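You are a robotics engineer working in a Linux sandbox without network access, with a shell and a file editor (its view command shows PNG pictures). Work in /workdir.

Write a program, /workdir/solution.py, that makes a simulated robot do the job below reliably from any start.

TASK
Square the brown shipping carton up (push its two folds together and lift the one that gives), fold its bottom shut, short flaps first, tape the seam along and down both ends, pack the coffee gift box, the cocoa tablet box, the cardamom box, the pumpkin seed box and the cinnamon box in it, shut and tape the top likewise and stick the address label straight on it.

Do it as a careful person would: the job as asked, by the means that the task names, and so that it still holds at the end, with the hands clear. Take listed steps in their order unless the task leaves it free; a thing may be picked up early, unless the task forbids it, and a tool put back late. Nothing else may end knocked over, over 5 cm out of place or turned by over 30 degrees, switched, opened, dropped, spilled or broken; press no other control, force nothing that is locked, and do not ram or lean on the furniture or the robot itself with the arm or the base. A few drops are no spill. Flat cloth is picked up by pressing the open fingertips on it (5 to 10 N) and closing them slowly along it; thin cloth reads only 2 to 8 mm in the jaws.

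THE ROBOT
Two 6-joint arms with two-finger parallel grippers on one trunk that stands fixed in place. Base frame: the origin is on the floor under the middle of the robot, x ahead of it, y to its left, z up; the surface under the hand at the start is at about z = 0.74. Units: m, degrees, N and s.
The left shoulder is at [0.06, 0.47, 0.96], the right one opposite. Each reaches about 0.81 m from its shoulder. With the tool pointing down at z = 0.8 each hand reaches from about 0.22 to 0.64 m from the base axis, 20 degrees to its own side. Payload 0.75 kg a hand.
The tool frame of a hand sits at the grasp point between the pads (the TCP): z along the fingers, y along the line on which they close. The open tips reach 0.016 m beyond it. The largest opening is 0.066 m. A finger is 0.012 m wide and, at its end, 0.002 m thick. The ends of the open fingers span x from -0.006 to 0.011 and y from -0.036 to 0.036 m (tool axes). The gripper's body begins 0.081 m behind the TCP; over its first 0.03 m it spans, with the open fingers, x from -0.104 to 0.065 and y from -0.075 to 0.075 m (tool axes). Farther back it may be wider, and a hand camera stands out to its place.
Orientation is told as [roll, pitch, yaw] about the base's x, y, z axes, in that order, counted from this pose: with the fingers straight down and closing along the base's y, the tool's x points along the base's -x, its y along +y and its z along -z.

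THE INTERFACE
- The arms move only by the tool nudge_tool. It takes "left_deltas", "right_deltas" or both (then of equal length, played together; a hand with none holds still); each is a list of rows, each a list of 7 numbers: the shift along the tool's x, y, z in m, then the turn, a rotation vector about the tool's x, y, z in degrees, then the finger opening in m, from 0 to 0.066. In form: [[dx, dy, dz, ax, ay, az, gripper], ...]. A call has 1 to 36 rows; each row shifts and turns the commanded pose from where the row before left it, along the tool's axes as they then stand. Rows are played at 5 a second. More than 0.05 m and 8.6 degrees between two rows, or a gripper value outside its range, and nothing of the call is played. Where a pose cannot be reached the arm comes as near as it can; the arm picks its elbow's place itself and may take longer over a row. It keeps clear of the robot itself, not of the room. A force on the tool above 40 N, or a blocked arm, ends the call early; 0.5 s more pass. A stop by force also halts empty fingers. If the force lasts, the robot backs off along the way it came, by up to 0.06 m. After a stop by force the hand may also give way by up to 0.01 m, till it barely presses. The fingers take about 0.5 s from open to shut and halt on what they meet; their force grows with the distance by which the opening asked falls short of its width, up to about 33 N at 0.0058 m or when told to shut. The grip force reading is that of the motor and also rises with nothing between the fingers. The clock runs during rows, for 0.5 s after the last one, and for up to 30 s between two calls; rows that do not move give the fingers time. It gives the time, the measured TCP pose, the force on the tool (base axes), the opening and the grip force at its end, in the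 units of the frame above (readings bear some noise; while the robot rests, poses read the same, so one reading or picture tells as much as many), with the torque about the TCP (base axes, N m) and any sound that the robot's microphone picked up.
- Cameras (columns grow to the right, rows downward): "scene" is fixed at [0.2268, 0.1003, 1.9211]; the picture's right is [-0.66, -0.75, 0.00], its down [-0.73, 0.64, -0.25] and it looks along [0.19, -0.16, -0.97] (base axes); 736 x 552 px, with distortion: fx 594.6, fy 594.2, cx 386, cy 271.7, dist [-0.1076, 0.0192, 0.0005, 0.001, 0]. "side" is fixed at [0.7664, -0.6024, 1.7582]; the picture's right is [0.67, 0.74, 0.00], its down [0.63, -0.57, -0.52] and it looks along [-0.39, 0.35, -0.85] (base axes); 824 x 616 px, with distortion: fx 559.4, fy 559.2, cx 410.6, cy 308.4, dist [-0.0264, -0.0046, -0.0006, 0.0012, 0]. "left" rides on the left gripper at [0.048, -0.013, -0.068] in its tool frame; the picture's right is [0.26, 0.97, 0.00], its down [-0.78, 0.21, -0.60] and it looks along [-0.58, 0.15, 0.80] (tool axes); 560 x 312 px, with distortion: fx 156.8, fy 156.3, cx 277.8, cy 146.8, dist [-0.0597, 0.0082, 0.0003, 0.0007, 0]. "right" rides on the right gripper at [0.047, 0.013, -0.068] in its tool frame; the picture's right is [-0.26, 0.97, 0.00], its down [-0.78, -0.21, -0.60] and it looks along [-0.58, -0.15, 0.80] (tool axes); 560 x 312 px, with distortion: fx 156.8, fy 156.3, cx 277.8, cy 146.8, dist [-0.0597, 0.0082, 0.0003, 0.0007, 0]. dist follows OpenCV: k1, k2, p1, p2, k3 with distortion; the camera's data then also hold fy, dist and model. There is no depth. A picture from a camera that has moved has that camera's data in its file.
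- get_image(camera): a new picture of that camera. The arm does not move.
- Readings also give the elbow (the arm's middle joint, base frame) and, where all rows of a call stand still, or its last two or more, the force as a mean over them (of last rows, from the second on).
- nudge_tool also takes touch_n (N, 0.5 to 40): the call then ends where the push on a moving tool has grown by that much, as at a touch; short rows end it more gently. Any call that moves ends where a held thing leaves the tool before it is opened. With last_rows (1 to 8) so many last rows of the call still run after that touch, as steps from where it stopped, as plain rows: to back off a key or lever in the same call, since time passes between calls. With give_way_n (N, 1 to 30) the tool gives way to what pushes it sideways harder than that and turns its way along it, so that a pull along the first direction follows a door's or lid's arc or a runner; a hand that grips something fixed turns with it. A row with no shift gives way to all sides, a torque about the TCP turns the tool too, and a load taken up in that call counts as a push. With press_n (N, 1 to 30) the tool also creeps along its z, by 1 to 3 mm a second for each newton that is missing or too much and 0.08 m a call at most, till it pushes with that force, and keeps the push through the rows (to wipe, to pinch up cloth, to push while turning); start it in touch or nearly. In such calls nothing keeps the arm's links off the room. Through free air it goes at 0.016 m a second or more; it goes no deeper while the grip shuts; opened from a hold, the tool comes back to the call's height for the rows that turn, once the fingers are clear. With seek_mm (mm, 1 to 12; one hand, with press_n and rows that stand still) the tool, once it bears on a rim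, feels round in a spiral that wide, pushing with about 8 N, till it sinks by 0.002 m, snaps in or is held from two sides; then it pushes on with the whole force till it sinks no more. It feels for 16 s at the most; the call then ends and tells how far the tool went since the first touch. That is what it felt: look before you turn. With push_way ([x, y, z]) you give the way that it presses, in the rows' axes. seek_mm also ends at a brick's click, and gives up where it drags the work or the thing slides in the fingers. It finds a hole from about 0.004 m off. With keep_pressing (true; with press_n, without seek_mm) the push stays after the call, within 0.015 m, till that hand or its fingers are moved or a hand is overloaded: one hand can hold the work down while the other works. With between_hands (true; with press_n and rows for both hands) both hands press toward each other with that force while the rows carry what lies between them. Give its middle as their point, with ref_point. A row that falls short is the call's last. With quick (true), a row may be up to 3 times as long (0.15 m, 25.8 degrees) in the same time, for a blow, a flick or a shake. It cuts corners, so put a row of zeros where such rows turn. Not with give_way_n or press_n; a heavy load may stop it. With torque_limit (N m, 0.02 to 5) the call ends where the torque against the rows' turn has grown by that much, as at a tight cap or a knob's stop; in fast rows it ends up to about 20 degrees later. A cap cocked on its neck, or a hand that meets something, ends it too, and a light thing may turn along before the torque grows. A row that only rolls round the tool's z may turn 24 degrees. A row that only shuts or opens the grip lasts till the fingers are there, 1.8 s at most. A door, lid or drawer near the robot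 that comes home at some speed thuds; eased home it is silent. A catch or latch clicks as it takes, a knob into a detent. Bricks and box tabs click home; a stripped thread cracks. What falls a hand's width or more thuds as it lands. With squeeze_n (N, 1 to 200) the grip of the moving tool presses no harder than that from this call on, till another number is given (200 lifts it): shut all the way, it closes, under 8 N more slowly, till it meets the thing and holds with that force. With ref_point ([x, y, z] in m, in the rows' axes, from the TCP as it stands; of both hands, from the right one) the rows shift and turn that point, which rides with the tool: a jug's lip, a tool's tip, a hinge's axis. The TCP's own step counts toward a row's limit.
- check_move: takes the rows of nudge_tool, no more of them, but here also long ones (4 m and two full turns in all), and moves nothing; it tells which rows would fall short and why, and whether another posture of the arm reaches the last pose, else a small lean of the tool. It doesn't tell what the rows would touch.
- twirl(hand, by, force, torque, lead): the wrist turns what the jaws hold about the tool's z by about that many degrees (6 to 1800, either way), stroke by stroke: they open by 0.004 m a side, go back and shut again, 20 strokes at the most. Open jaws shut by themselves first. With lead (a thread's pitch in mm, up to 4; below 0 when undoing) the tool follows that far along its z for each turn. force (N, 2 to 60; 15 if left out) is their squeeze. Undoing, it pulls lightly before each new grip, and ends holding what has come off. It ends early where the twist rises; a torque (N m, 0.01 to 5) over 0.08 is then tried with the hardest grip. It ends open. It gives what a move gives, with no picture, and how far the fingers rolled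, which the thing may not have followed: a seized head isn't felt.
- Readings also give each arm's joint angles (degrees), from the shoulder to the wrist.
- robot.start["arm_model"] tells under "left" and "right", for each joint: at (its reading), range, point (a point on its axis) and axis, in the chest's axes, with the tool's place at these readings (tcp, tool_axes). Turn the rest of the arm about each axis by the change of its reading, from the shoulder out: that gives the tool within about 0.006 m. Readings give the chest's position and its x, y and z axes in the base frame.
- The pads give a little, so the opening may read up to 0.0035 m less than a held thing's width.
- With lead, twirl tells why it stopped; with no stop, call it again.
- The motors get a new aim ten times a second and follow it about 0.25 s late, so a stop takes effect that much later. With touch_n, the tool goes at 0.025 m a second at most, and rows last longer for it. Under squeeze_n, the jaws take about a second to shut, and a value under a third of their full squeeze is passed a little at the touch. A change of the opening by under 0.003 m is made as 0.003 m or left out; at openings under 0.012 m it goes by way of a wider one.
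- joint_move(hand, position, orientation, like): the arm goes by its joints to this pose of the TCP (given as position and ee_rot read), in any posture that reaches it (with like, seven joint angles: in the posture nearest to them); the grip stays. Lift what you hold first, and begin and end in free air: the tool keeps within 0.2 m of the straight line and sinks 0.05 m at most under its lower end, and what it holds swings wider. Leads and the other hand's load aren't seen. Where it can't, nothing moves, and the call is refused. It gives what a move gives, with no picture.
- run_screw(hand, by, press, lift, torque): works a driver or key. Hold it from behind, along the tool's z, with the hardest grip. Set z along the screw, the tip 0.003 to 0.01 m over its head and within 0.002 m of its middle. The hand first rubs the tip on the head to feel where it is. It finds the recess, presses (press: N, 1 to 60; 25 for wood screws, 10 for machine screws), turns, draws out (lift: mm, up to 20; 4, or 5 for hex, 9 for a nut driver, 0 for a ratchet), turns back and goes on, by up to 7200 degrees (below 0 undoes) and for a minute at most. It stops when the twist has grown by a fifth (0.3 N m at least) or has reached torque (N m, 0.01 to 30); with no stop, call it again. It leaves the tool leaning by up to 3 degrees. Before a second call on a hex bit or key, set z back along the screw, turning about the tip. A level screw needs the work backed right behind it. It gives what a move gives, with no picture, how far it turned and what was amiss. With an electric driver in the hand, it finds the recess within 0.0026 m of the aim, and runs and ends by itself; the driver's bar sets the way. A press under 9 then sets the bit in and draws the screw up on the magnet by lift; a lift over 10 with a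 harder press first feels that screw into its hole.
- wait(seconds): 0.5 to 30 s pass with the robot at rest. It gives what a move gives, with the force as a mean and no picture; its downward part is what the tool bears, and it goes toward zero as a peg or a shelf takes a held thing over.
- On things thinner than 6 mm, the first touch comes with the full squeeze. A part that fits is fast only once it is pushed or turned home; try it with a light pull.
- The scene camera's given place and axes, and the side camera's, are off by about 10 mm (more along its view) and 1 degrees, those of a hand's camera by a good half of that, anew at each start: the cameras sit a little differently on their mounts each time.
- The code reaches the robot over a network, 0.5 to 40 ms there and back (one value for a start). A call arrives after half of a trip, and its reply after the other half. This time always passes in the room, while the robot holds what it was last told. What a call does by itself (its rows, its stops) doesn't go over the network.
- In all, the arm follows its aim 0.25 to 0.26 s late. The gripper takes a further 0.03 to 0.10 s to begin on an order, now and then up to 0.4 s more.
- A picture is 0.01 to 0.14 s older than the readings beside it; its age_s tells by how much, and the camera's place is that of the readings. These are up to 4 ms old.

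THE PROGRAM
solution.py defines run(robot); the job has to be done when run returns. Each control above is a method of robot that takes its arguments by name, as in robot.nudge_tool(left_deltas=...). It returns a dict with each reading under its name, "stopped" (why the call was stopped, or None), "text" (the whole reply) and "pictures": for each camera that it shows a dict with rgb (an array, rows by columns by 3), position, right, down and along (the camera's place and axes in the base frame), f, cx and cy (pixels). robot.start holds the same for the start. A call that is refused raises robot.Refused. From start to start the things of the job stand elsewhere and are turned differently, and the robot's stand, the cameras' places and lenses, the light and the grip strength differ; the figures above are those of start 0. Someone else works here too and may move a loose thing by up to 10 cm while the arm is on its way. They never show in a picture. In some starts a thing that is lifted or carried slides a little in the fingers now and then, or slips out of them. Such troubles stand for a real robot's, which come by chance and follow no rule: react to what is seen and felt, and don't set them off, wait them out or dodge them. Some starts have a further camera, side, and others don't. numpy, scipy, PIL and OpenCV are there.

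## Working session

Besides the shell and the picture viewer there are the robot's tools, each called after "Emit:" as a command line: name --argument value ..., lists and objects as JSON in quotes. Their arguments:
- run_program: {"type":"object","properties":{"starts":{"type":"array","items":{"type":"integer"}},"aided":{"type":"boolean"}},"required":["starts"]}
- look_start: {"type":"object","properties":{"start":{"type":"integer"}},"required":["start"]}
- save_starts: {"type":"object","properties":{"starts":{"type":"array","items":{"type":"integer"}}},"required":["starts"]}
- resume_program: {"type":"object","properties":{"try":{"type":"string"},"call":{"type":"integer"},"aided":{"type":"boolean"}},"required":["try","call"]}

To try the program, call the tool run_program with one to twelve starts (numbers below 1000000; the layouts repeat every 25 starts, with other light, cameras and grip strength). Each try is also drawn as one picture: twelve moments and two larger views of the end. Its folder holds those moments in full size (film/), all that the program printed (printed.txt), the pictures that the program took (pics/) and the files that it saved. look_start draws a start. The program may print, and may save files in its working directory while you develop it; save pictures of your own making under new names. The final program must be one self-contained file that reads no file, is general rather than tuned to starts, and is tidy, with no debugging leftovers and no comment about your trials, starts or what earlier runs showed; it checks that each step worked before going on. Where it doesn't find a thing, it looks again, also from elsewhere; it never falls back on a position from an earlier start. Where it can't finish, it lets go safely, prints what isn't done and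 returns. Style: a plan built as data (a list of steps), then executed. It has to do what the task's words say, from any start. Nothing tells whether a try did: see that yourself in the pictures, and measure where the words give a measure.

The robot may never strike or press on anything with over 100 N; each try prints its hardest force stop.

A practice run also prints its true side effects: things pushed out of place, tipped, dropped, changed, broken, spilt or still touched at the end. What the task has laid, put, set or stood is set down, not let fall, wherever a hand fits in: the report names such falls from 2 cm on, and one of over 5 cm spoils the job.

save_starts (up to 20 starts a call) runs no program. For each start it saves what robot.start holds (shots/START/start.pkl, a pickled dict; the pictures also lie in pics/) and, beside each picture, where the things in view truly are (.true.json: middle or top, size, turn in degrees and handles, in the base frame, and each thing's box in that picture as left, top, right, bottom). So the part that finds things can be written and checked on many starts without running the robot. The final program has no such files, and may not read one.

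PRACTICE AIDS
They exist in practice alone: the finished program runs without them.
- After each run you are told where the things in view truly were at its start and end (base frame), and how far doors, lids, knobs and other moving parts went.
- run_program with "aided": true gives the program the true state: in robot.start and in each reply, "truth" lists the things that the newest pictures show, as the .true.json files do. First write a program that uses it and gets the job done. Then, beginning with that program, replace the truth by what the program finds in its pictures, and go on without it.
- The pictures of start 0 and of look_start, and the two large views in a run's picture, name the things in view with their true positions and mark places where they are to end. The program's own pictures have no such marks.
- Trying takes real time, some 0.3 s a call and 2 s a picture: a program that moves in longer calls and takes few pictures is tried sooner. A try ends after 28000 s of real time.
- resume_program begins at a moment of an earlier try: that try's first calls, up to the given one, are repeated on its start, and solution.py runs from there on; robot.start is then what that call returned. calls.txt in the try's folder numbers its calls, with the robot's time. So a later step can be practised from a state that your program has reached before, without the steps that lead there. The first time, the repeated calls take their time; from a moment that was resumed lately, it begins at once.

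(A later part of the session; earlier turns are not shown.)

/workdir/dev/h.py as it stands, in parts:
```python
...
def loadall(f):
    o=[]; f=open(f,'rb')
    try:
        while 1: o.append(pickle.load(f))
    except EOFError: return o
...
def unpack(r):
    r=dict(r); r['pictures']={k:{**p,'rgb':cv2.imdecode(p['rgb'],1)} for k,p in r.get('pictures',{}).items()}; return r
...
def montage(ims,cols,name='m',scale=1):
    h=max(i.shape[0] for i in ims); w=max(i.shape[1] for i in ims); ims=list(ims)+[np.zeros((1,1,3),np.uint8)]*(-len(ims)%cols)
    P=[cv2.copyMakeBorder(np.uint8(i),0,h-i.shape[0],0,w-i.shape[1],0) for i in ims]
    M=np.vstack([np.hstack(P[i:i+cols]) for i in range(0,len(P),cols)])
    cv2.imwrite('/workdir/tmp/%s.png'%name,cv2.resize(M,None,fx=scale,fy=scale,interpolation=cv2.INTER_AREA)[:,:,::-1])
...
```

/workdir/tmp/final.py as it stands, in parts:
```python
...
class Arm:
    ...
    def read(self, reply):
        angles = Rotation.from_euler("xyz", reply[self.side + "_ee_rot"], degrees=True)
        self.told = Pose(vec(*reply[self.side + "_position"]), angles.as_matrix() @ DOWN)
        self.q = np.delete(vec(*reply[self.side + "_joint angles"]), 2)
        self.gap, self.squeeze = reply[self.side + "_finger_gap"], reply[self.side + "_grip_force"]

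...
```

```bash
cd /workdir && cat src/d_things.py && cat src/e_job.py
```

```text
# --------------------------------------------------------------------------- the things of the job

LENGTH, WIDTH, FLAP, SHEET = 0.24, 0.17, 0.085, 0.0035  # the carton
LONG_HINGE, SHORT_HINGE = 0.051, 0.047  # from the middle of its walls
LYING = TABLE + SHEET / 2  # the level of the front wall while the carton lies on it
ON_FLAPS = TABLE + LONG_HINGE + FLAP  # the level of the walls' middle, as the carton stands
ON_END = TABLE + (LENGTH + SHEET) / 2
ON_BOTTOM = TABLE + LONG_HINGE + SHEET / 2
UP, SHORTS_IN, SHUT = (0, 0, 0, 0), (0, 0, 90, 90), (90, 90, 90, 90)  # the front, back, right and left upper flaps

# A box's print has 13 strips from end to end. Each has four cells from the edge to the middle line,
# and each cell three digits to the base 36 for its red, blue and light.
Box = namedtuple("Box", "size print")
BOXES = {
    "coffee gift box": Box((0.1, 0.054, 0.04),
        "ebegchfbffbe fbeiekifkifk fbeiekifljgm eadhdihdihdi eadgchgcigci eadd9dd9dd9d fbeeaefbffae "
        "jflkgnkfmkgn miqmirminmhk mirmirmirmiq mirmirmirmir mirmirmirmir mirmirmiqmiq"),
    "cardamom box": Box((0.07, 0.046, 0.03),
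        "bifeiiiinkio cigiinlgplfp dihkhpldmkak dihjhojdkjbj cigihmiejidh ciggikjhnjgm iimiinkiokip "
        "ljqljqljqljq ljrljrljrljr ljqljrljrliq hilhilhilhil bifbigdiidii aiebigdiidih"),
    "pumpkin seed box": Box((0.075, 0.048, 0.032),
        "nann8mn8mn8n n8lo6ko6kn7k n8mn7ln7ln7m n8nn7nn7nn7m n8nn7on6mn6m n9nn7on7nn7n mbomapmapmao "
        "mgqmgrmeplco ljrlirlfokcm ljsljrkinkhn ljslkrjlniml ljsljskkqklp ljrljsljrljr"),
    "cinnamon box": Box((0.09, 0.04, 0.028),
        "xhgxhiwhixhi xggxfiwfjwfi tdjtcjtcktdk oenofpofqngq oeonfpnfqngq qalqampbmpbm qakpbnoepnfp "
        "pdmngqnhpoho ofonhoqfjseh oenogoqflrfk qblpdnofopfo q9kq9lpbmpcn qakq9lpcnpdo"),
    "cocoa tablet box": Box((0.095, 0.052, 0.036),
        "tbisacrd9qea xbftagubcsce wbgsdkpgoohp sdkohqmirmir qfmmirmionil qgmmirmirmjr seknhqmismis "
        "vbhsdkogpnhq wceubgubgsci seardcrdbrdc ohhnhmnhmnhm pg7pf9ofaofa qg0pf5pf9pf8"),
}

PLATE = span((-0.3, -0.7, TABLE), (0.185, 0.7, 0.83))  # on which the arms stand
LOOSE = (0.03, 0.03, 10)  # how far a thing may be off the place where it is looked for


def carton_blocks(opening, bottom_flaps=(0,) * 4, top_flaps=(0,) * 4):
    """Walls and flaps about the front wall's middle: x toward the top, y along that wall and z toward the back wall."""
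    side = vec(0, -cos(opening), sin(opening))
    walls = ((0 * Y, Y, LENGTH, LONG_HINGE), (WIDTH * side, -Y, LENGTH, LONG_HINGE),
             ((WIDTH * side - LENGTH * Y) / 2, -side, WIDTH, SHORT_HINGE),
             ((WIDTH * side + LENGTH * Y) / 2, side, WIDTH, SHORT_HINGE))
    blocks = []
    for (middle, along, length, hinge), *angles in zip(walls, bottom_flaps, top_flaps):
        inward = vec(0, -along[2], along[1])
        blocks.append([middle, hinge * X, length / 2 * along, SHEET / 2 * inward])
        for way, angle in zip((-X, X), angles):
            out, face = way * cos(angle) + inward * sin(angle), inward * cos(angle) - way * sin(angle)
            blocks.append([middle + hinge * way + FLAP / 2 * out, FLAP / 2 * out, (length / 2 - 0.002) * along,
                           SHEET / 2 * face])
    return np.array(blocks)


def placed_carton(level, x, y, yaw, opening, *upper_flaps):
    if level == LYING:
        return placed(carton_blocks(opening), vec(x, y, level), rot_z(yaw))
    along, across = heading(yaw), heading(yaw - 90)
    front = vec(x, y, level) - WIDTH / 2 * heading(yaw + opening - 180)
    axes = np.column_stack([-along, -Z, across] if level == ON_END else [-Z, along, across])
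    return placed(carton_blocks(opening, upper_flaps, SHUT if level == ON_BOTTOM else UP), front, axes)


class Site(namedtuple("Site", "centre yaw level opening", defaults=(90,))):
    """Where the carton is; as it stands, 'along' runs with its seam and 'across' toward its back wall."""
    along = property(lambda self: heading(self.yaw))
    across = property(lambda self: heading(self.yaw + self.opening - 180))

    def at(self, along, across, up):
        return self.centre + along * self.along + across * self.across + (self.level + up) * Z


class Carton(Shape):
    """The carton at a site with its upper flaps folded in by some angles, and by how much its angles are in doubt."""
    site = property(lambda self: Site(self.centre, self.yaw, self.level, self.value[3]))
    flaps = property(lambda self: self.value[4:])

    def __init__(self, site, flaps=UP, wall_doubt=3, flap_doubt=4):
        self.level, lies = site.level, site.level == LYING
        super().__init__(partial(placed_carton, site.level), ("card", "table" if lies else "not card"),
                         (*site.centre[:2], site.yaw, site.opening, *flaps), (*LOOSE, wall_doubt, *[0 if lies else flap_doubt] * 4))


def clearance(blocks, obstacles, shifts=np.zeros((1, 3))):
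    """For each shift of the blocks, how far they keep from the obstacles that stand as high; negative if they overlap."""
    ways = np.array([heading(yaw) for yaw in range(0, 360, 10)] + [-Z]).T
    own, other = (way * part[:, 0] @ ways + np.abs(part[:, 1:] @ ways).sum(1) for way, part in ((1, blocks), (-1, obstacles)))
    return -(own[:, None] + other + (shifts @ ways)[:, None, None]).min(3).max((1, 2))


def disc_blocks(centre, radius, half_height):
    return [block(centre, rot_z(turn), (radius * cos(11.25), radius * sin(11.25), half_height))
            for turn in np.arange(0, 180, 22.5)]


# The tape gun about the middle of its handle: x toward the roller, z along the roll's axis.
GUN_REDS = np.array([span((-0.062, -0.01, -0.0135), (0.062, 0.01, 0.0135)), *disc_blocks(vec(0.1245, 0.024, 0.023), 0.0385, 0.001)])
GUN_TAPE = np.array([span((0.17, -0.04, -0.023), (0.23, -0.014, 0.027)), *disc_blocks(vec(0.2313, -0.031, 0.002), 0.019, 0.025),
                     *disc_blocks(vec(0.1275, 0.024, 0.002), 0.052, 0.025)])
GUN_BULK = np.array([GUN_REDS[0], span((0.07, -0.028, -0.029), (0.178, 0.076, 0.029)), span((0.178, -0.04, -0.029), (0.242, 0.01, 0.029))])
GUN_LEVEL = TABLE + 0.029


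def lying_gun(x, y, yaw, blocks=GUN_REDS):
    return placed(blocks, vec(x, y, GUN_LEVEL), rot_z(yaw))


def lying_box(size, x, y, yaw):
    return block(vec(x, y, TABLE + size[2] / 2), rot_z(yaw), vec(*size) / 2)[None]


def lying_label(x, y, yaw, z=0.815):
    return block(vec(x, y, z), rot_z(yaw), (0.057, 0.038, 0.0002))[None]


def standing_feeder(x, y, yaw):
    return np.vstack([placed([span((-0.085, -0.06, 0), (0.033, 0.06, 0.075))], vec(x, y, TABLE), rot_z(yaw)), lying_label(x, y, yaw)])


def put(shape, place):
    shape.value[:len(place)] = shape.prior[:len(place)] = place


def around(shape, far, step, turn, turn_step):
    """Places (x, y, yaw) within some distance and angle of the shape's."""
    near = np.arange(-far, far + step / 2, step)
    return shape.value[:3] + grid(near, near, np.arange(-turn, turn + turn_step / 2, turn_step))


def turned(spots, yaws):
    return np.c_[np.repeat(spots[:, :2], len(yaws), axis=0), np.tile(yaws, len(spots))]


def printed(name):
    """The colours on the top of a box, cell by cell."""
    digits = vec(*(int(digit, 36) for digit in BOXES[name].print.replace(" ", ""))).reshape(13, 4, 3)
    return np.float32(0.065 * (digits[:, [0, 1, 2, 3, 2, 1, 0]].reshape(-1, 3) - 20))


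def top_colours(view, box, places):
    """For each place, the colours that the view has where the cells of the box's top would be."""
    top = box.blocks[0]
    face = grid(np.linspace(-0.85, 0.85, 13), np.linspace(-0.8, 0.8, 7)) @ top[1:3] @ rot_z(box.yaw) + (top[0, 2] + top[3, 2]) * Z
    soft = cv2.GaussianBlur(view.colours, (0, 0), 0.0025 * view.focal[0] / norm(view.eye - top[0]))
    return np.concatenate([view.sample(soft, view.project(laid(face, places[at:at + 200]))) for at in range(0, len(places), 200)])


def correlation(colours, look, strips):
    """How well each of the colour patterns goes with the look, when so many strips of them are levelled out one by one."""
    seen, known = (pattern.reshape(len(pattern), strips, -1, 3) for pattern in (colours, look[None]))
    seen, known = (pattern - pattern.mean(2, keepdims=True) for pattern in (seen, known))
    return np.maximum((seen * known).sum((1, 2, 3)), 0) / np.sqrt((seen ** 2).sum((1, 2, 3)) * (known ** 2).sum() + 1e-3)


def search(views, shape, places, grain, reaches=(8, 4, 3)):
    """Put the shape at that one of the places which suits the views best, and fit it there; returns its match."""
    if not len(places):
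        return 0
    put(shape, places[np.argmax(sum(likelihoods(view, shape, places, grain) for view in views))])
    return match(fit([(view, shape) for view in views], [shape], reaches))


def recognise(view, box, look, places):
    """Put the box near that one of the places where its top has most of the look; returns how much, up to 1."""
    if not len(places):
        return 0
    for step, kept in ((0.003, 20), (0.001, 1), (0.001, 1)):
        colours = top_colours(view, box, places)
        alike = correlation(colours, look, 1) * ramp(np.linalg.norm((colours - look).mean(1)[:, :2], axis=1), 0.5, 0.25)
        if kept == 1:
            alike *= np.sqrt(correlation(colours, look, 13))
        best = places[np.argsort(-alike)[:kept]]
        put(box, best[0])
        places = (best[:, None] - best[0] + around(box, 2 * step, step, 2000 * step, 1000 * step)).reshape(-1, 3)
    return alike.max()


def spots_of(view, taken, near_edge, colour, z, step=0.008):
    """Points at the height z over the table, round which the view has the colour and none of the blocks taken."""
    spots = grid(np.arange(near_edge + 0.01, 0.74, step), np.arange(-0.7, 0.7, step), [z])
    spots = spots[evidence(view, colour, spots[:, None] + grid([-0.007, 0, 0.007], [-0.007, 0, 0.007], [0])) > 0.7]
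    spots = spots[evidence(view, "table", spots[:, None] + [0.1 * heading(yaw) for yaw in range(0, 360, 20)]) > 0.25]
    return spots[~covers(taken, view.eye, spots - view.eye)]


def table_edge(view):
    """The x at which the table begins."""
    xs = np.arange(0.4, 0.18, -0.002)
    blue = view.sample(view.shade("table"), view.project(grid(xs, np.arange(-0.55, 0.55, 0.02), [TABLE]).reshape(len(xs), -1, 3)))
    return xs[np.argmax(np.append(blue.mean(1)[:-1] < 0.15, True))]


# --------------------------------------------------------------------------- the job and its survey

SURVEY = ((0, 35, 75, 55, 80, 115), (-5, 10, 120, 65, 80, -30), (50, 45, 45, 0, 95, 15),
          (45, 0, 130, 25, 10, -20), (80, 55, 30, -45, 105, -100), (80, 5, 125, -65, 55, -75))
FOUND, SURE = 0.55, 0.78  # shares of a thing's outline or look that match
CROSS = np.array([Z, X + Z, Z - X])  # the middle and both ends of a block's top
Taken = namedtuple("Taken", "arm name pose")


class Job:
    """The robot and what is known of the things."""
    site = property(lambda self: self.carton.site)

    def __init__(self, robot):
        self.rig = Rig(robot)
        self.eyes = Eyes(self.rig)
        self.near_edge = None  # of the table
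        self.carton = None
        self.loose = {"tape gun": Shape(lying_gun, ("red", "not red"), (0.45, 0, 0), LOOSE),
                      "address label": Shape(lying_label, ("white", "not white"), (0.45, 0, 0), LOOSE),
                      **{name: Shape(partial(lying_box, box.size), ("not table", "table"), (0.45, 0, 0), LOOSE)
                         for name, box in BOXES.items()}}  # what lies on the table
        self.taken = None  # which arm holds which of these, and in what pose it took it
        self.stroke = None  # of the tape gun
        self.gun_place = None  # the pose in which it was taken, till it lies there again

    def obstacles(self, names):
        """The blocks that those loose things take up; the label stands for its feeder."""
        bulk = {"address label": standing_feeder, "tape gun": partial(lying_gun, blocks=GUN_BULK)}
        return np.vstack([np.zeros((0, 4, 3))] + [bulk.get(name, self.loose[name].build)(*self.loose[name].value) for name in names])

    def all_but(self, name):
        return np.vstack([self.obstacles(self.loose.keys() - {name}), self.carton.blocks, [PLATE]])

    def room_for(self, site, left=None, right=None, margin=0.015):
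        """The nearest site to that one where the carton, and hands in those poses, are in reach and clear of the loose things."""
        hands = [(arm, pose) for arm, pose in zip(self.rig.arms.values(), (left, right)) if pose]
        blocks = np.vstack([Carton(site).blocks] + [hand_at(pose) for _, pose in hands])
        shifts = grid(np.arange(-0.08, 0.035, 0.01), np.arange(-0.08, 0.145, 0.01), [0])
        shifts = shifts[site.centre[0] + shifts[:, 0] > self.near_edge + 0.075]
        strain = vec(*(sum(arm.strain(shifted(pose, shift)) for arm, pose in hands) for shift in shifts))
        room = np.minimum(clearance(blocks, np.vstack([self.obstacles(self.loose), [PLATE]]), shifts), margin)
        return site._replace(centre=site.centre + shifts[np.argmin(np.linalg.norm(shifts * (1.5, 1, 1), axis=1) + 3 * strain - 10 * room)])

    def inspect(self, *shapes, far=0.12, turn=32):
        """Look at the carton from both hands and from above, and keep the shape that suits best; returns the view from above."""
        self.rig.swing(*(Pose(vec(0.29, -0.02 - 0.33 * arm.sign, 1.09), rot_z(68 * arm.sign) @ DOWN, OPEN)
                         for arm in self.rig.arms.values()))
        views = [self.eyes.look(camera) for camera in ("scene", *SIDES)]

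        def fitted(shape, searched, reaches):
            search(searched, shape, around(shape, far, 0.01, turn, 4), 0.01, reaches)
            sightings = fit([(view, shape) for view in views], [shape, *(view.guesses[-1] for view in views[1:])], (10, 5, 3))
            report(self, shape, views, sightings)
            return match(sightings), shape

        fits = [fitted(deepcopy(shape), views[:1], (8, 4, 3)) for shape in shapes]
        if max(merit for merit, _ in fits) < 0.52:
            fits += [fitted(deepcopy(shape), searched, (14,)) for shape in shapes for searched in (views, views[1:])]
        merit, shape = max(fits, key=lambda pair: pair[0])
        require(merit > 0.4, "the carton does not look as it should")
        self.carton = shape
        self.update(views[0])
        return views[0]

    def glance(self, flaps=SHUT):
        """Follow up from above where the standing carton has slid to; returns the view, if the carton shows in it."""
        view, shape = self.eyes.look(), Carton(self.site, flaps, 1, 0)
        sightings = fit([(view, shape)], [shape], (16, 8, 3))
        report(self, shape, [view], sightings)
        if match(sightings) > 0.4:
            self.carton = shape
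            return view
        return None

    def match_at(self, view, name, places):
        """Put a loose thing at that one of the places which suits the view best; returns how well it does, and the place."""
        shape = self.loose[name]
        merit = recognise(view, shape, printed(name), places) if name in BOXES else search([view], shape, places, 0.007)
        return merit, tuple(shape.value)

    def all_over(self, view, name):
        """The places on the table where the view has the colour of a loose thing."""
        spots = partial(spots_of, view, self.carton.blocks, self.near_edge)
        if name in BOXES:
            return turned(spots("not table", TABLE + BOXES[name].size[2]), np.arange(0, 360, 12))
        if name == "tape gun":
            return turned(spots("red", 0.78), np.arange(0, 360, 8))
        return turned(spots("white", 0.815), np.arange(90, 270, 8))

    def find(self, view, name):
        """Look for a loose thing where it was, and then all over the table; returns whether it shows."""
        shape, before = self.loose[name], self.loose[name].value.copy()
        merit, place = self.match_at(view, name, around(shape, 0.012, 0.004, 12, 4))
        confirmed(self, name, view, merit)
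        if merit < SURE:
            merit, place = max((merit, place), self.match_at(view, name, self.all_over(view, name)))
        put(shape, place if merit > FOUND else before)
        return merit > FOUND

    def update(self, view):
        """Follow up the loose things whose places are in sight; returns those found."""
        return [name for name, shape in self.loose.items()
                if view.shows(shape.blocks[0, 0] + CROSS @ shape.blocks[0, 1:]).all() and self.find(view, name)]

    def hover_over(self, name, arm, grasp, height):
        """Bring the hand over a loose thing, wherever it has been put meanwhile; returns the pose in which to take it."""
        shape, move = self.loose[name], partial(self.rig.swing_one, arm)
        for _ in range(4):
            move(PARKED)
            view = self.eyes.look()
            if name not in self.update(view):
                self.find(view, name)
            aimed, centre, yaw = grasp(shape), shape.centre, shape.yaw
            move([backed(aimed, 0.12), backed(aimed, height)])
            self.rig.settle(arm.side)
            view = self.eyes.look(arm.side)
            if self.find(view, name) and norm(shape.centre - centre) < 0.025 and abs(wrap(shape.yaw - yaw)) < 20:
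                seen(self, name, view)
                turn = rot_z(shape.yaw - yaw)
                return Pose(shape.centre + turn @ (aimed.p - centre), turn @ aimed.R, aimed.gap)
            move(backed(aimed, 0.12))
        raise Trouble(f"the {name} is not to be found")


def survey(job):
    """Find the things and, from pictures of them in many postures, the faults of the arms and cameras."""
    rig, eyes = job.rig, job.eyes
    rig.swing(PARKED, PARKED)
    before = eyes.look()
    job.near_edge, job.carton = table_edge(before), Carton(Site(vec(0.45, 0.05, 0), 0, LYING, 2), wall_doubt=0)
    search([before], job.carton, around(job.carton, 0.24, 0.015, 44, 4), 0.012)
    require(match(fit([(before, job.carton)], [job.carton, eyes.scene], (8, 4, 3))) > 0.5, "the flat carton is not to be seen")
    marks = [job.carton] + [shape for name, shape in job.loose.items() if job.find(before, name)]
    views = []
    for side in SIDES:
        for q in SURVEY:
            rig.swing(**{side: Posture(q)})
            views.append(eyes.look(side))
        rig.swing(**{side: PARKED})
    after = eyes.look()
    marks = [shape for shape in marks if match([Sighting(after, shape, 3)]) > 0.8 * match([Sighting(before, shape, 3)])]
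    require(job.carton in marks, "the carton has been moved")
    require(calibrate(job, views, after, marks), "the pictures from the hands do not agree with the one from above")
    job.near_edge = table_edge(after)
    for name in job.loose:
        require(any(job.find(view, name) for view in [after] + views), f"the {name} is not to be seen")


def calibrate(job, views, scene, marks):
    arms, fingers = job.rig.arms.values(), [(view, Fingers()) for view in views]
    fit(fingers, [arm.mount for arm in arms], (22, 12, 5))
    guesses = [job.eyes.scene, *marks, *(guess for arm in arms for guess in (arm.offsets, arm.seat))]
    fit([(view, job.carton) for view in views] + [(scene, shape) for shape in marks], guesses, (36, 20, 10))
    guesses += [arm.mount for arm in arms] + [view.guesses[-1] for view in views]
    sightings = fit([(view, shape) for view in views + [scene] for shape in marks] + fingers, guesses, (6, 3))
    return all(match([s for s in sightings if s.view.arm is arm and s.shape is job.carton]) > 0.5 for arm in arms)
```

```bash
cd /workdir && cat > tmp/g4.py <<'E'
exec(open('/workdir/dev/h.py').read())
ims=[]
for run,c in (('121_start3014',428),('121_start3020',457),('121_start3023',405),('121_start3023',3)):
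    R=[(n,r) for n,k,r in loadall('/workdir/runs/%s/replies.pkl'%run) if r and 'scene' in r.get('pictures',{}) and n>=c-8]
    n,r=R[0]; ims.append(unpack(r)['pictures']['scene']['rgb']); print(n)
montage(ims,2)
E
python tmp/g4.py
```

```text
425
454
402
0
```

View /workdir/tmp/m.png

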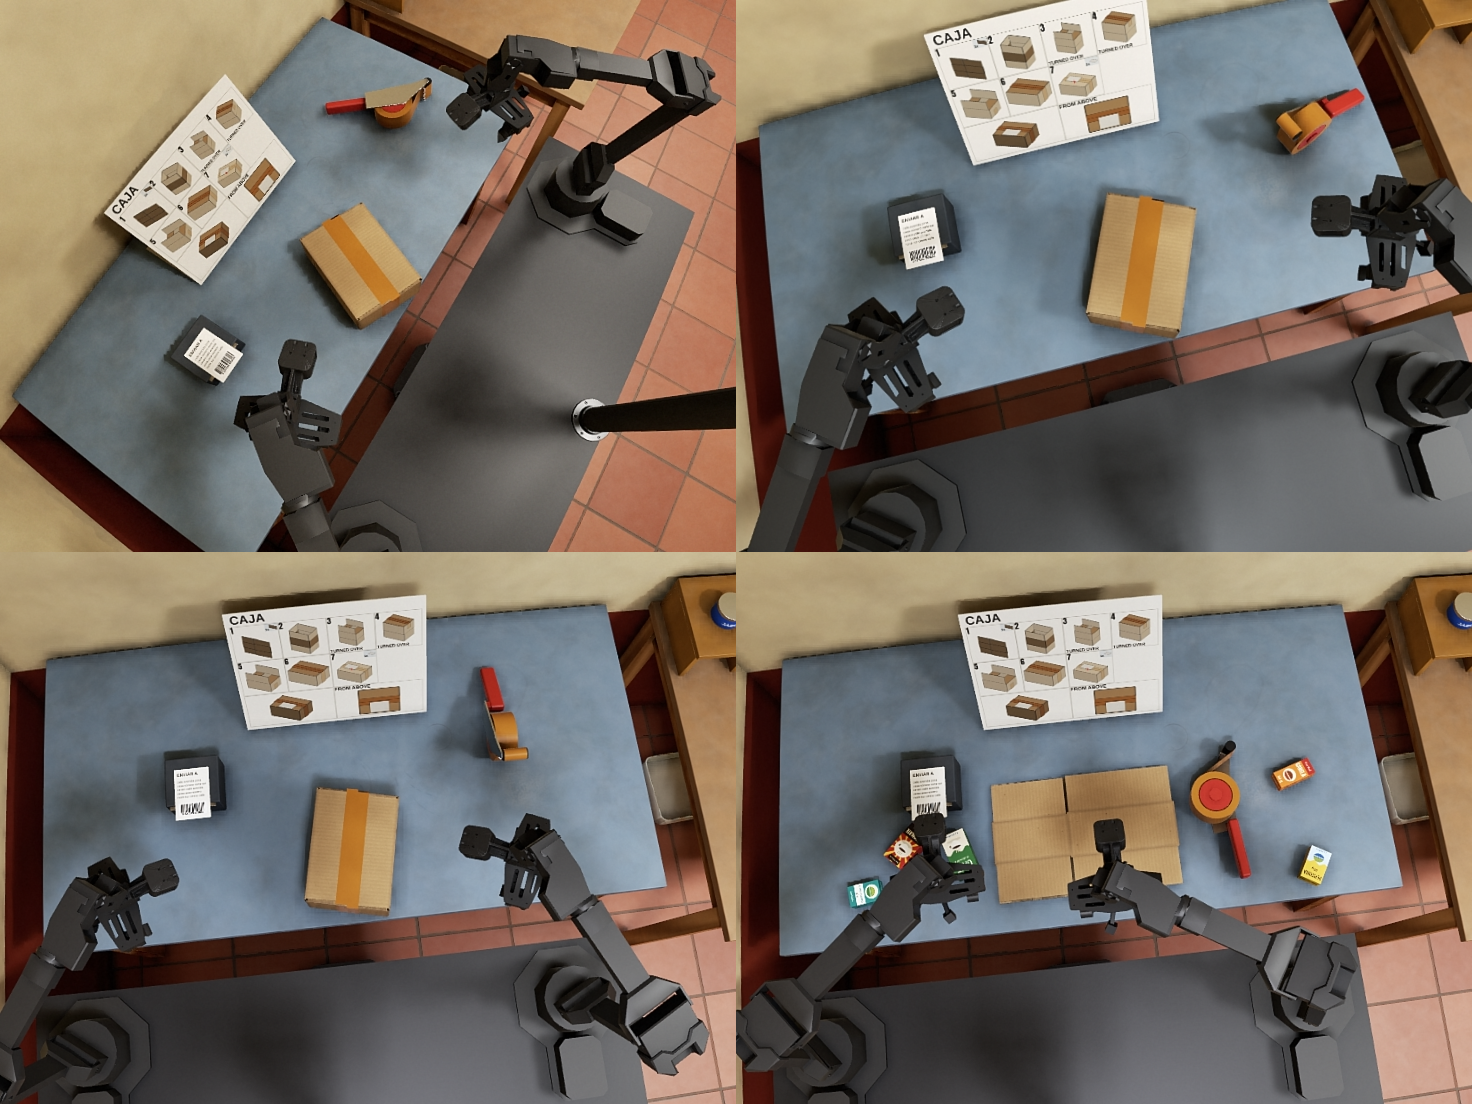

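```bash
cd /workdir && cat src/i_pack.py src/j_label.py
```

```text
# --------------------------------------------------------------------------- turning over and packing

def on_long_walls(site, grip, roll, squeeze):
    """Fingertips on both long walls, at grip (along, up) from their middle before the carton was rolled by that angle.

    The right ones press midway between the left ones, so that both of these bear and the carton cannot swing."""
    turn, pitch = rotation(-roll * site.across), roll / 10  # the fingertips hold only end on
    return [tips_at(site.at(0, way * (WIDTH / 2 - squeeze), 0) + turn @ (grip[0] * site.along + grip[1] * Z),
                    turn @ aim(-way * site.across * cos(pitch) + site.along * sin(pitch), x=site.along), gap)
            for way, gap in ((1, 0.064), (-1, 0.014))]


def roll_carton(job, site, grip):
    """Press the carton between both hands, and roll it a quarter turn to stand at that site."""
    rig, start, end = job.rig, job.site, job.room_for(site, *on_long_walls(site, grip, 90, -0.015))
    if start.level in (end.level, ON_BOTTOM):
        return

    def held(roll, lift, squeeze=0.004):
        share, level = roll / 90, (start if roll < 45 else end).level
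        site = Site(start.centre + share * (end.centre - start.centre), start.yaw + share * wrap(end.yaw - start.yaw),
                    level + lift * (0.97 - level))
        return on_long_walls(site, grip, roll, squeeze)

    rig.swing(*map(Arm.start_of, rig.arms.values(), zip(held(0, 1, -0.03), held(0, 0), held(45, 1), held(90, 1), held(90, 0))))
    rig.move(*held(0, 0, -0.02))
    rig.settle()
    rig.move(*held(0, 0), step=0.004, rest=2)
    forces('squeezed'); angles()
    rig.follow([held(roll, lift) for roll, lift in ((0, 0.3), (8, 0.7), (20, 1), (35, 1))], step=0.012, turn=5)
    forces('rolled'); angles()
    rig.follow([held(roll, lift) for roll, lift in ((50, 1), (70, 1), (82, 0.7), (90, 0.25))], step=0.012, turn=5)
    forces('rolled'); angles()
    rig.move(*held(90, 0), step=0.005)
    forces('down'); angles()
    rig.move(*held(90, 0, -0.025), step=0.008)
    rig.move(*held(90, 1, -0.04))
    job.inspect(*(Carton(site, UP if site.level == ON_BOTTOM else SHUT) for site in (end, start)))
    require(job.site.level == end.level, "the carton has not rolled over")


Slot = namedtuple("Slot", "along across height roll pitches")  # the hand leans so as to fit between the flaps
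FLOOR = TABLE + 2 * SHEET


def holding_box(size, slot, pitch, centre, axes):
    """The tool's pose on a box with this centre and these axes; a negative pitch leans as a positive, the hand turned round."""
    fingers = aim(-Z * cos(pitch) - X * sin(abs(pitch)), x=X if pitch >= 0 else -X)
    return Pose(centre + axes @ vec(-0.15 * slot.along, 0, size[2] / 2 - 0.007), axes @ fingers, min(size[1] + 0.016, OPEN))


def on_box(job, arm, name, slot, box):
    """The pose in which to take the lying box, from whichever end suits the arm and the things around."""
    size = 2 * np.linalg.norm(box.blocks[0, 1:], axis=1)

    def merit(pose):
        q = np.array([arm.joints_for(arm.eased(backed(pose, height))) for height in (0, 0.07)])
        freedom = min((q - JOINT_MIN).min(), (JOINT_MAX - q).min(), q[:, 4].min(), 25) - abs(q[0, 5]) / 30
        room = clearance(hand_at(pose), job.all_but(name))[0]
        return freedom + 2000 * min(room, 0.015) - 1000 * arm.strain(pose)

    return max((holding_box(size, slot, pitch, box.blocks[0, 0], rot_z(box.yaw + turn))
                for pitch in slot.pitches for turn in (0, 180)), key=merit)


def drag_clear(job, arm, name, grasp):
    """Press on a box and slide it to the nearest place where the fingers fit beside it."""
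    box, others, move = job.loose[name], job.all_but(name), partial(job.rig.move_one, arm)
    shifts = grid(np.arange(-0.08, 0.085, 0.01), np.arange(-0.08, 0.085, 0.01), [0])
    shifts = shifts[box.centre[0] + shifts[:, 0] > job.near_edge + 0.06]
    room = np.minimum(clearance(hand_at(grasp), others, shifts), 0.015)
    room += sum(np.minimum(clearance(box.blocks, others, share * shifts), 0.005) for share in (0.3, 0.6, 1))
    strain = vec(*(arm.strain(shifted(grasp, shift)) for shift in shifts))
    shift = shifts[np.argmax(10 * room - np.linalg.norm(shifts, axis=1) - 3 * strain)]
    top = tips_at(box.blocks[0, 0] + box.blocks[0, 3], grasp.R, 0.02)
    move([top._replace(p=arm.goal.p), backed(top, 0.015)], step=0.012)
    move([shifted(top, -0.012 * Z), shifted(top, 1.15 * shift - 0.012 * Z), shifted(top, shift + 0.02 * Z)], step=0.005)
    move(backed(shifted(top, shift), 0.11))
    log('dragged', mm(shift))


def pack_box(job, name, slot):
    """Take a box from the table and set it down in its slot in the carton."""
    rig, box = job.rig, job.loose[name]
    arm, size = rig.left if box.centre[1] > 0 else rig.right, BOXES[name].size
    move, site, outward = partial(rig.move_one, arm), job.site, np.sign(slot.across) * job.site.across
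    for _ in range(3):
        grasp = job.hover_over(name, arm, partial(on_box, job, arm, name, slot), 0.078)
        log('room', mm(clearance(hand_at(grasp), job.all_but(name))))
        if clearance(hand_at(grasp), job.all_but(name))[0] > -0.003:
            break
        drag_clear(job, arm, name, grasp)
    move(backed(grasp, 0.035), step=0.012)
    rig.settle(arm.side)
    move(grasp, step=0.008)
    rig.grip(**{arm.side: 0})
    job.taken = Taken(arm, name, grasp)
    move(shifted(grasp, 0.05 * Z, 0), step=0.012)
    boxlog(name, arm, 'lifted')
    require(abs(arm.gap - size[1]) < 0.006, f"the {name} is not between the fingers")

    centre = flat(site.at(slot.along, slot.across, 0))
    centre[2] = FLOOR + slot.height + (size[1] * sin(slot.roll) + size[2] * cos(slot.roll)) / 2
    pitch = min(slot.pitches, key=lambda pitch: abs(sin(pitch) + grasp.R[2, 0]))
    down = holding_box(size, slot, pitch, centre, rot_z(site.yaw) @ rot_x(-np.sign(slot.across) * slot.roll))._replace(gap=0)
    inward = -np.sign(slot.along) * site.along
    way_in = [Pose(vec(*(down.p + aside * outward + ahead * inward)[:2], max(z, down.p[2] + 0.012)), down.R, 0)
              for aside, ahead, z in ((-0.02, 0.025, 1), (-0.01, 0.02, 0.945), (0.005, 0.015, 0.9), (0.005, 0.012, 0.86),
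                                      (-0.008, 0.006, 0.835), (-0.006, 0, 0.815), (0, 0, 0))]
    high = Pose(flat(grasp.p) + Z, grasp.R, 0)
    rig.swing_one(arm, [high, way_in[0]])
    rig.settle(arm.side)
    boxlog(name, arm, 'over')
    require(abs(arm.gap - size[1]) < 0.006, f"the {name} has slipped from the fingers")
    move(way_in[1:], step=0.01)
    boxlog(name, arm, 'in')
    move(down, step=0.005, rest=2)
    boxlog(name, arm, 'down')
    job.taken = None
    rig.grip(**{arm.side: grasp.gap})
    boxlog(name, arm, 'open')
    move([pose._replace(gap=grasp.gap) for pose in way_in[::-1]], step=0.012)
    boxlog(name, arm, 'out')
    arm.trim[:] = 0
    rig.swing_one(arm, [high, PARKED])
    view = job.glance(UP)
    require(view, "the carton is not where it was")
    require(name not in job.update(view), f"the {name} is not in the carton")
    del job.loose[name]


def fold_top_short_flaps(job, along):
    """Fold both short flaps in, wedge them with the right hand's open fingers, and shut the back flap on them with the left."""
    rig, site = job.rig, job.site
    if job.carton.flaps[:2].min() > 70:
        return

    def upright(point, lean, gap=OPEN):
        return tips_at(point, aim(site.across * sin(lean) - Z * cos(lean), x=-site.across), gap)

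    def folded(angle, off=0):
        far = on_flap(site.at(-LENGTH / 2, 0.008, SHORT_HINGE), -site.along, angle, 0.071, off)
        return (on_short_flap(site, 1, angle, np.interp(angle, (30, 90), (0.06, 0.045)), 57, off),
                upright(far + OPEN / 2 * site.along, 6))

    def wedge(along, across, up, lean=15, gap=OPEN):
        return upright(site.at(along, across, SHORT_HINGE + up), lean, gap)

    def trapping(angle, off=0):
        return on_long_flaps(site, angle, along, off)[0]

    come_down_to(rig, folded(0, 0.02))
    rig.follow([folded(angle) for angle in (0, 15, 30, 45, 60, 75, 90, 105)], step=0.006)
    angles('both'); wedgelog()
    rig.move(folded(124)[0], [wedge(-0.004, 0, -0.025, 10), wedge(0, -0.008, -0.04)], step=0.005)
    rig.move(right=wedge(0.001 - rig.right.lag @ site.along, -0.008, -0.039 - rig.right.lag[2] / 2), step=0.005)
    angles('wedge'); wedgelog()
    rig.move(left=[folded(90)[0], backed(folded(90)[0], 0.04), shifted(backed(folded(90)[0], 0.04), 0.09 * Z)], step=0.012)
    angles('left out'); wedgelog()
    rig.move(left=[shifted(trapping(0, 0.02), 0.06 * Z), trapping(0, 0.02)], step=0.015)
    rig.move(left=[trapping(angle) for angle in (0, 15, 30, 45, 60, 75)], step=0.006)
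    angles('trap')
    rig.grip(right=0.02)
    angles('narrow')
    rig.move(right=[backed(rig.right.goal, 0.07), wedge(-0.02, -0.05, 0.13, 10, 0)], step=0.01)
    rig.move(left=[trapping(angle) for angle in (90, TRAPPED)], step=0.006)
    rig.swing(right=PARKED)
    angles('right out')
    view = job.glance((0, 88, 90, 90))
    require(view and abs(rig.left.tips[2] - site.level - LONG_HINGE) < 0.012 and lid_shows(view, job.site, 1),
            "the back flap does not lie on the short ones")


# --------------------------------------------------------------------------- the label

LABEL_LENGTH, LABEL_BITE, LABEL_ACROSS = 0.114, 0.013, 0.04


def pinching_label(point, yaw, pitch, gap=0):
    """The fingertips one above the other at the point, pointing toward yaw."""
    return tips_at(point, aim(heading(yaw) * cos(pitch) - Z * sin(pitch), y=-Z), gap)


def label_end(label):
    return label.blocks[0, 0] + (LABEL_LENGTH / 2 - LABEL_BITE) * heading(label.yaw)


def take_label(job):
    rig, arm, label = job.rig, job.rig.left, job.loose["address label"]
    job.hover_over("address label", arm, lambda shape: tips_at(label_end(shape), pointing(shape.yaw + 180, 55, -1), OPEN), 0.06)
    back, grasp = heading(label.yaw), pinching_label(label_end(label), label.yaw + 180, 20, 0.03)
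    ready = shifted(grasp, 0.035 * back)
    rig.swing(left=[arm.start_of([shifted(ready, 0.06 * Z), ready, grasp])])
    rig.move(left=ready)
    rig.settle("left")
    rig.move(left=grasp, step=0.008)
    rig.settle("left")
    labellog('at')
    rig.grip(left=0)
    job.taken = Taken(arm, "address label", grasp)
    rig.move(left=[shifted(grasp, drawn * back + up * Z, 0) for drawn, up in ((0.02, 0.02), (0.06, 0.07))], step=0.005)
    rig.move(left=shifted(grasp, 0.08 * back + 0.16 * Z, 0), step=0.015)
    labellog('up')


def sloping_label(z, x, y, yaw, slope):
    """The label, from the point at which it is pinched."""
    axes = rot_z(yaw) @ rot_y(slope)
    return block(vec(x, y, z) + (LABEL_LENGTH / 2 - LABEL_BITE) * axes[:, 0], axes, (LABEL_LENGTH / 2, 0.038, 0.0002))[None]


def rubbing(site, along, across, up, gap=0):
    return tips_at(site.at(along, across, LONG_HINGE + SHEET / 2 + up), pointing(site.yaw - 90, 58), gap)


def stick_label(job):
    """Lay the label down beside the seam, free end first, and press it on before letting go."""
    rig, arm, site = job.rig, job.rig.left, job.site
    free, yaw, offset = LABEL_LENGTH - LABEL_BITE, site.yaw - 180, 0 * Z

    def laying(slope, up=0, back=0, gap=0):
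        point = site.at(free * cos(slope) - LABEL_LENGTH / 2 + back, LABEL_ACROSS, LONG_HINGE + 0.004 + free * sin(slope) + up)
        return pinching_label(point - offset, yaw, 28, gap)

    rig.move(left=shifted(laying(39), 0.05 * Z + 0.1 * site.across), step=0.02, turn=5)
    rig.move(left=laying(39, 0.025))
    rig.settle("left")
    view = job.glance()
    require(view, "the carton is not where it was")
    label = Shape(partial(sloping_label, arm.tips[2]), ("white", "not white"), (*arm.tips[:2], yaw, 39), (0.008, 0.008, 8, 3))
    sightings = fit([(view, label)], [label], (12, 6, 3))
    log('held', mm(label.centre - flat(arm.tips)), label.value[2:] - (yaw, 0), match(sightings))
    labellog('held')
    require(match(sightings) > 0.4, "the label is not between the fingers")
    site, offset = job.site, label.centre - flat(arm.tips)
    yaw += wrap(site.yaw - 180 - label.yaw)
    rig.move(left=laying(39, 0.015), step=0.006)
    rig.settle("left")
    rig.move(left=[laying(slope) for slope in (39, 33, 25, 15, 5, 0)], step=0.004)
    labellog('laid')
    rig.swing(right=rubbing(site, -0.022, LABEL_ACROSS, 0.06, 0.05))
    rig.move(right=rubbing(site, -0.022, LABEL_ACROSS, -0.01, 0.05), step=0.008)
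    job.taken = None
    rig.grip(left=0.008)
    rig.move(left=laying(0, 0.003, 0.03, 0.008), step=0.003)
    labellog('drawn')
    rig.move(laying(0, 0.04, 0.06), rubbing(site, -0.022, LABEL_ACROSS, 0.04), step=0.012)


def rub_label(job):
    """Rub the label on, lane by lane, while the left hand keeps the carton from sliding."""
    rig, site = job.rig, job.site
    holding = on_seam(site, -0.022, 0.1, 0.06, 0, 55, 20)
    rig.swing(left=shifted(holding, 0.07 * Z))
    rig.move(left=holding, step=0.01)
    for across in LABEL_ACROSS + vec(0, -0.027, 0.027):
        rig.move(right=rubbing(site, -0.05, across, 0.025), step=0.012)
        rig.settle("right")
        rig.move(right=[rubbing(site, along, across, up) for along, up in ((-0.05, -0.005), (0.058, -0.005), (0.05, 0.025))], step=0.008)
        labellog('rubbed'); angles()
    rig.back_off(0.12)
    rig.swing(PARKED, PARKED)
    view, site = job.glance(), job.site
    require(view, "the carton is not where it was")
    label = Shape(partial(lying_label, z=site.level + LONG_HINGE + SHEET / 2), ("not card", "card"),
                  (*site.at(0, LABEL_ACROSS, 0)[:2], site.yaw), LOOSE)
    found = match(fit([(view, label)], [label], (14, 7, 3)))
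    log('label', found, mm((label.centre - site.centre) @ np.c_[site.along, site.across]), wrap(label.yaw - site.yaw))
    require(found > FOUND and abs(wrap(label.yaw - site.yaw)) < 5, "the label does not lie straight on the carton")
```

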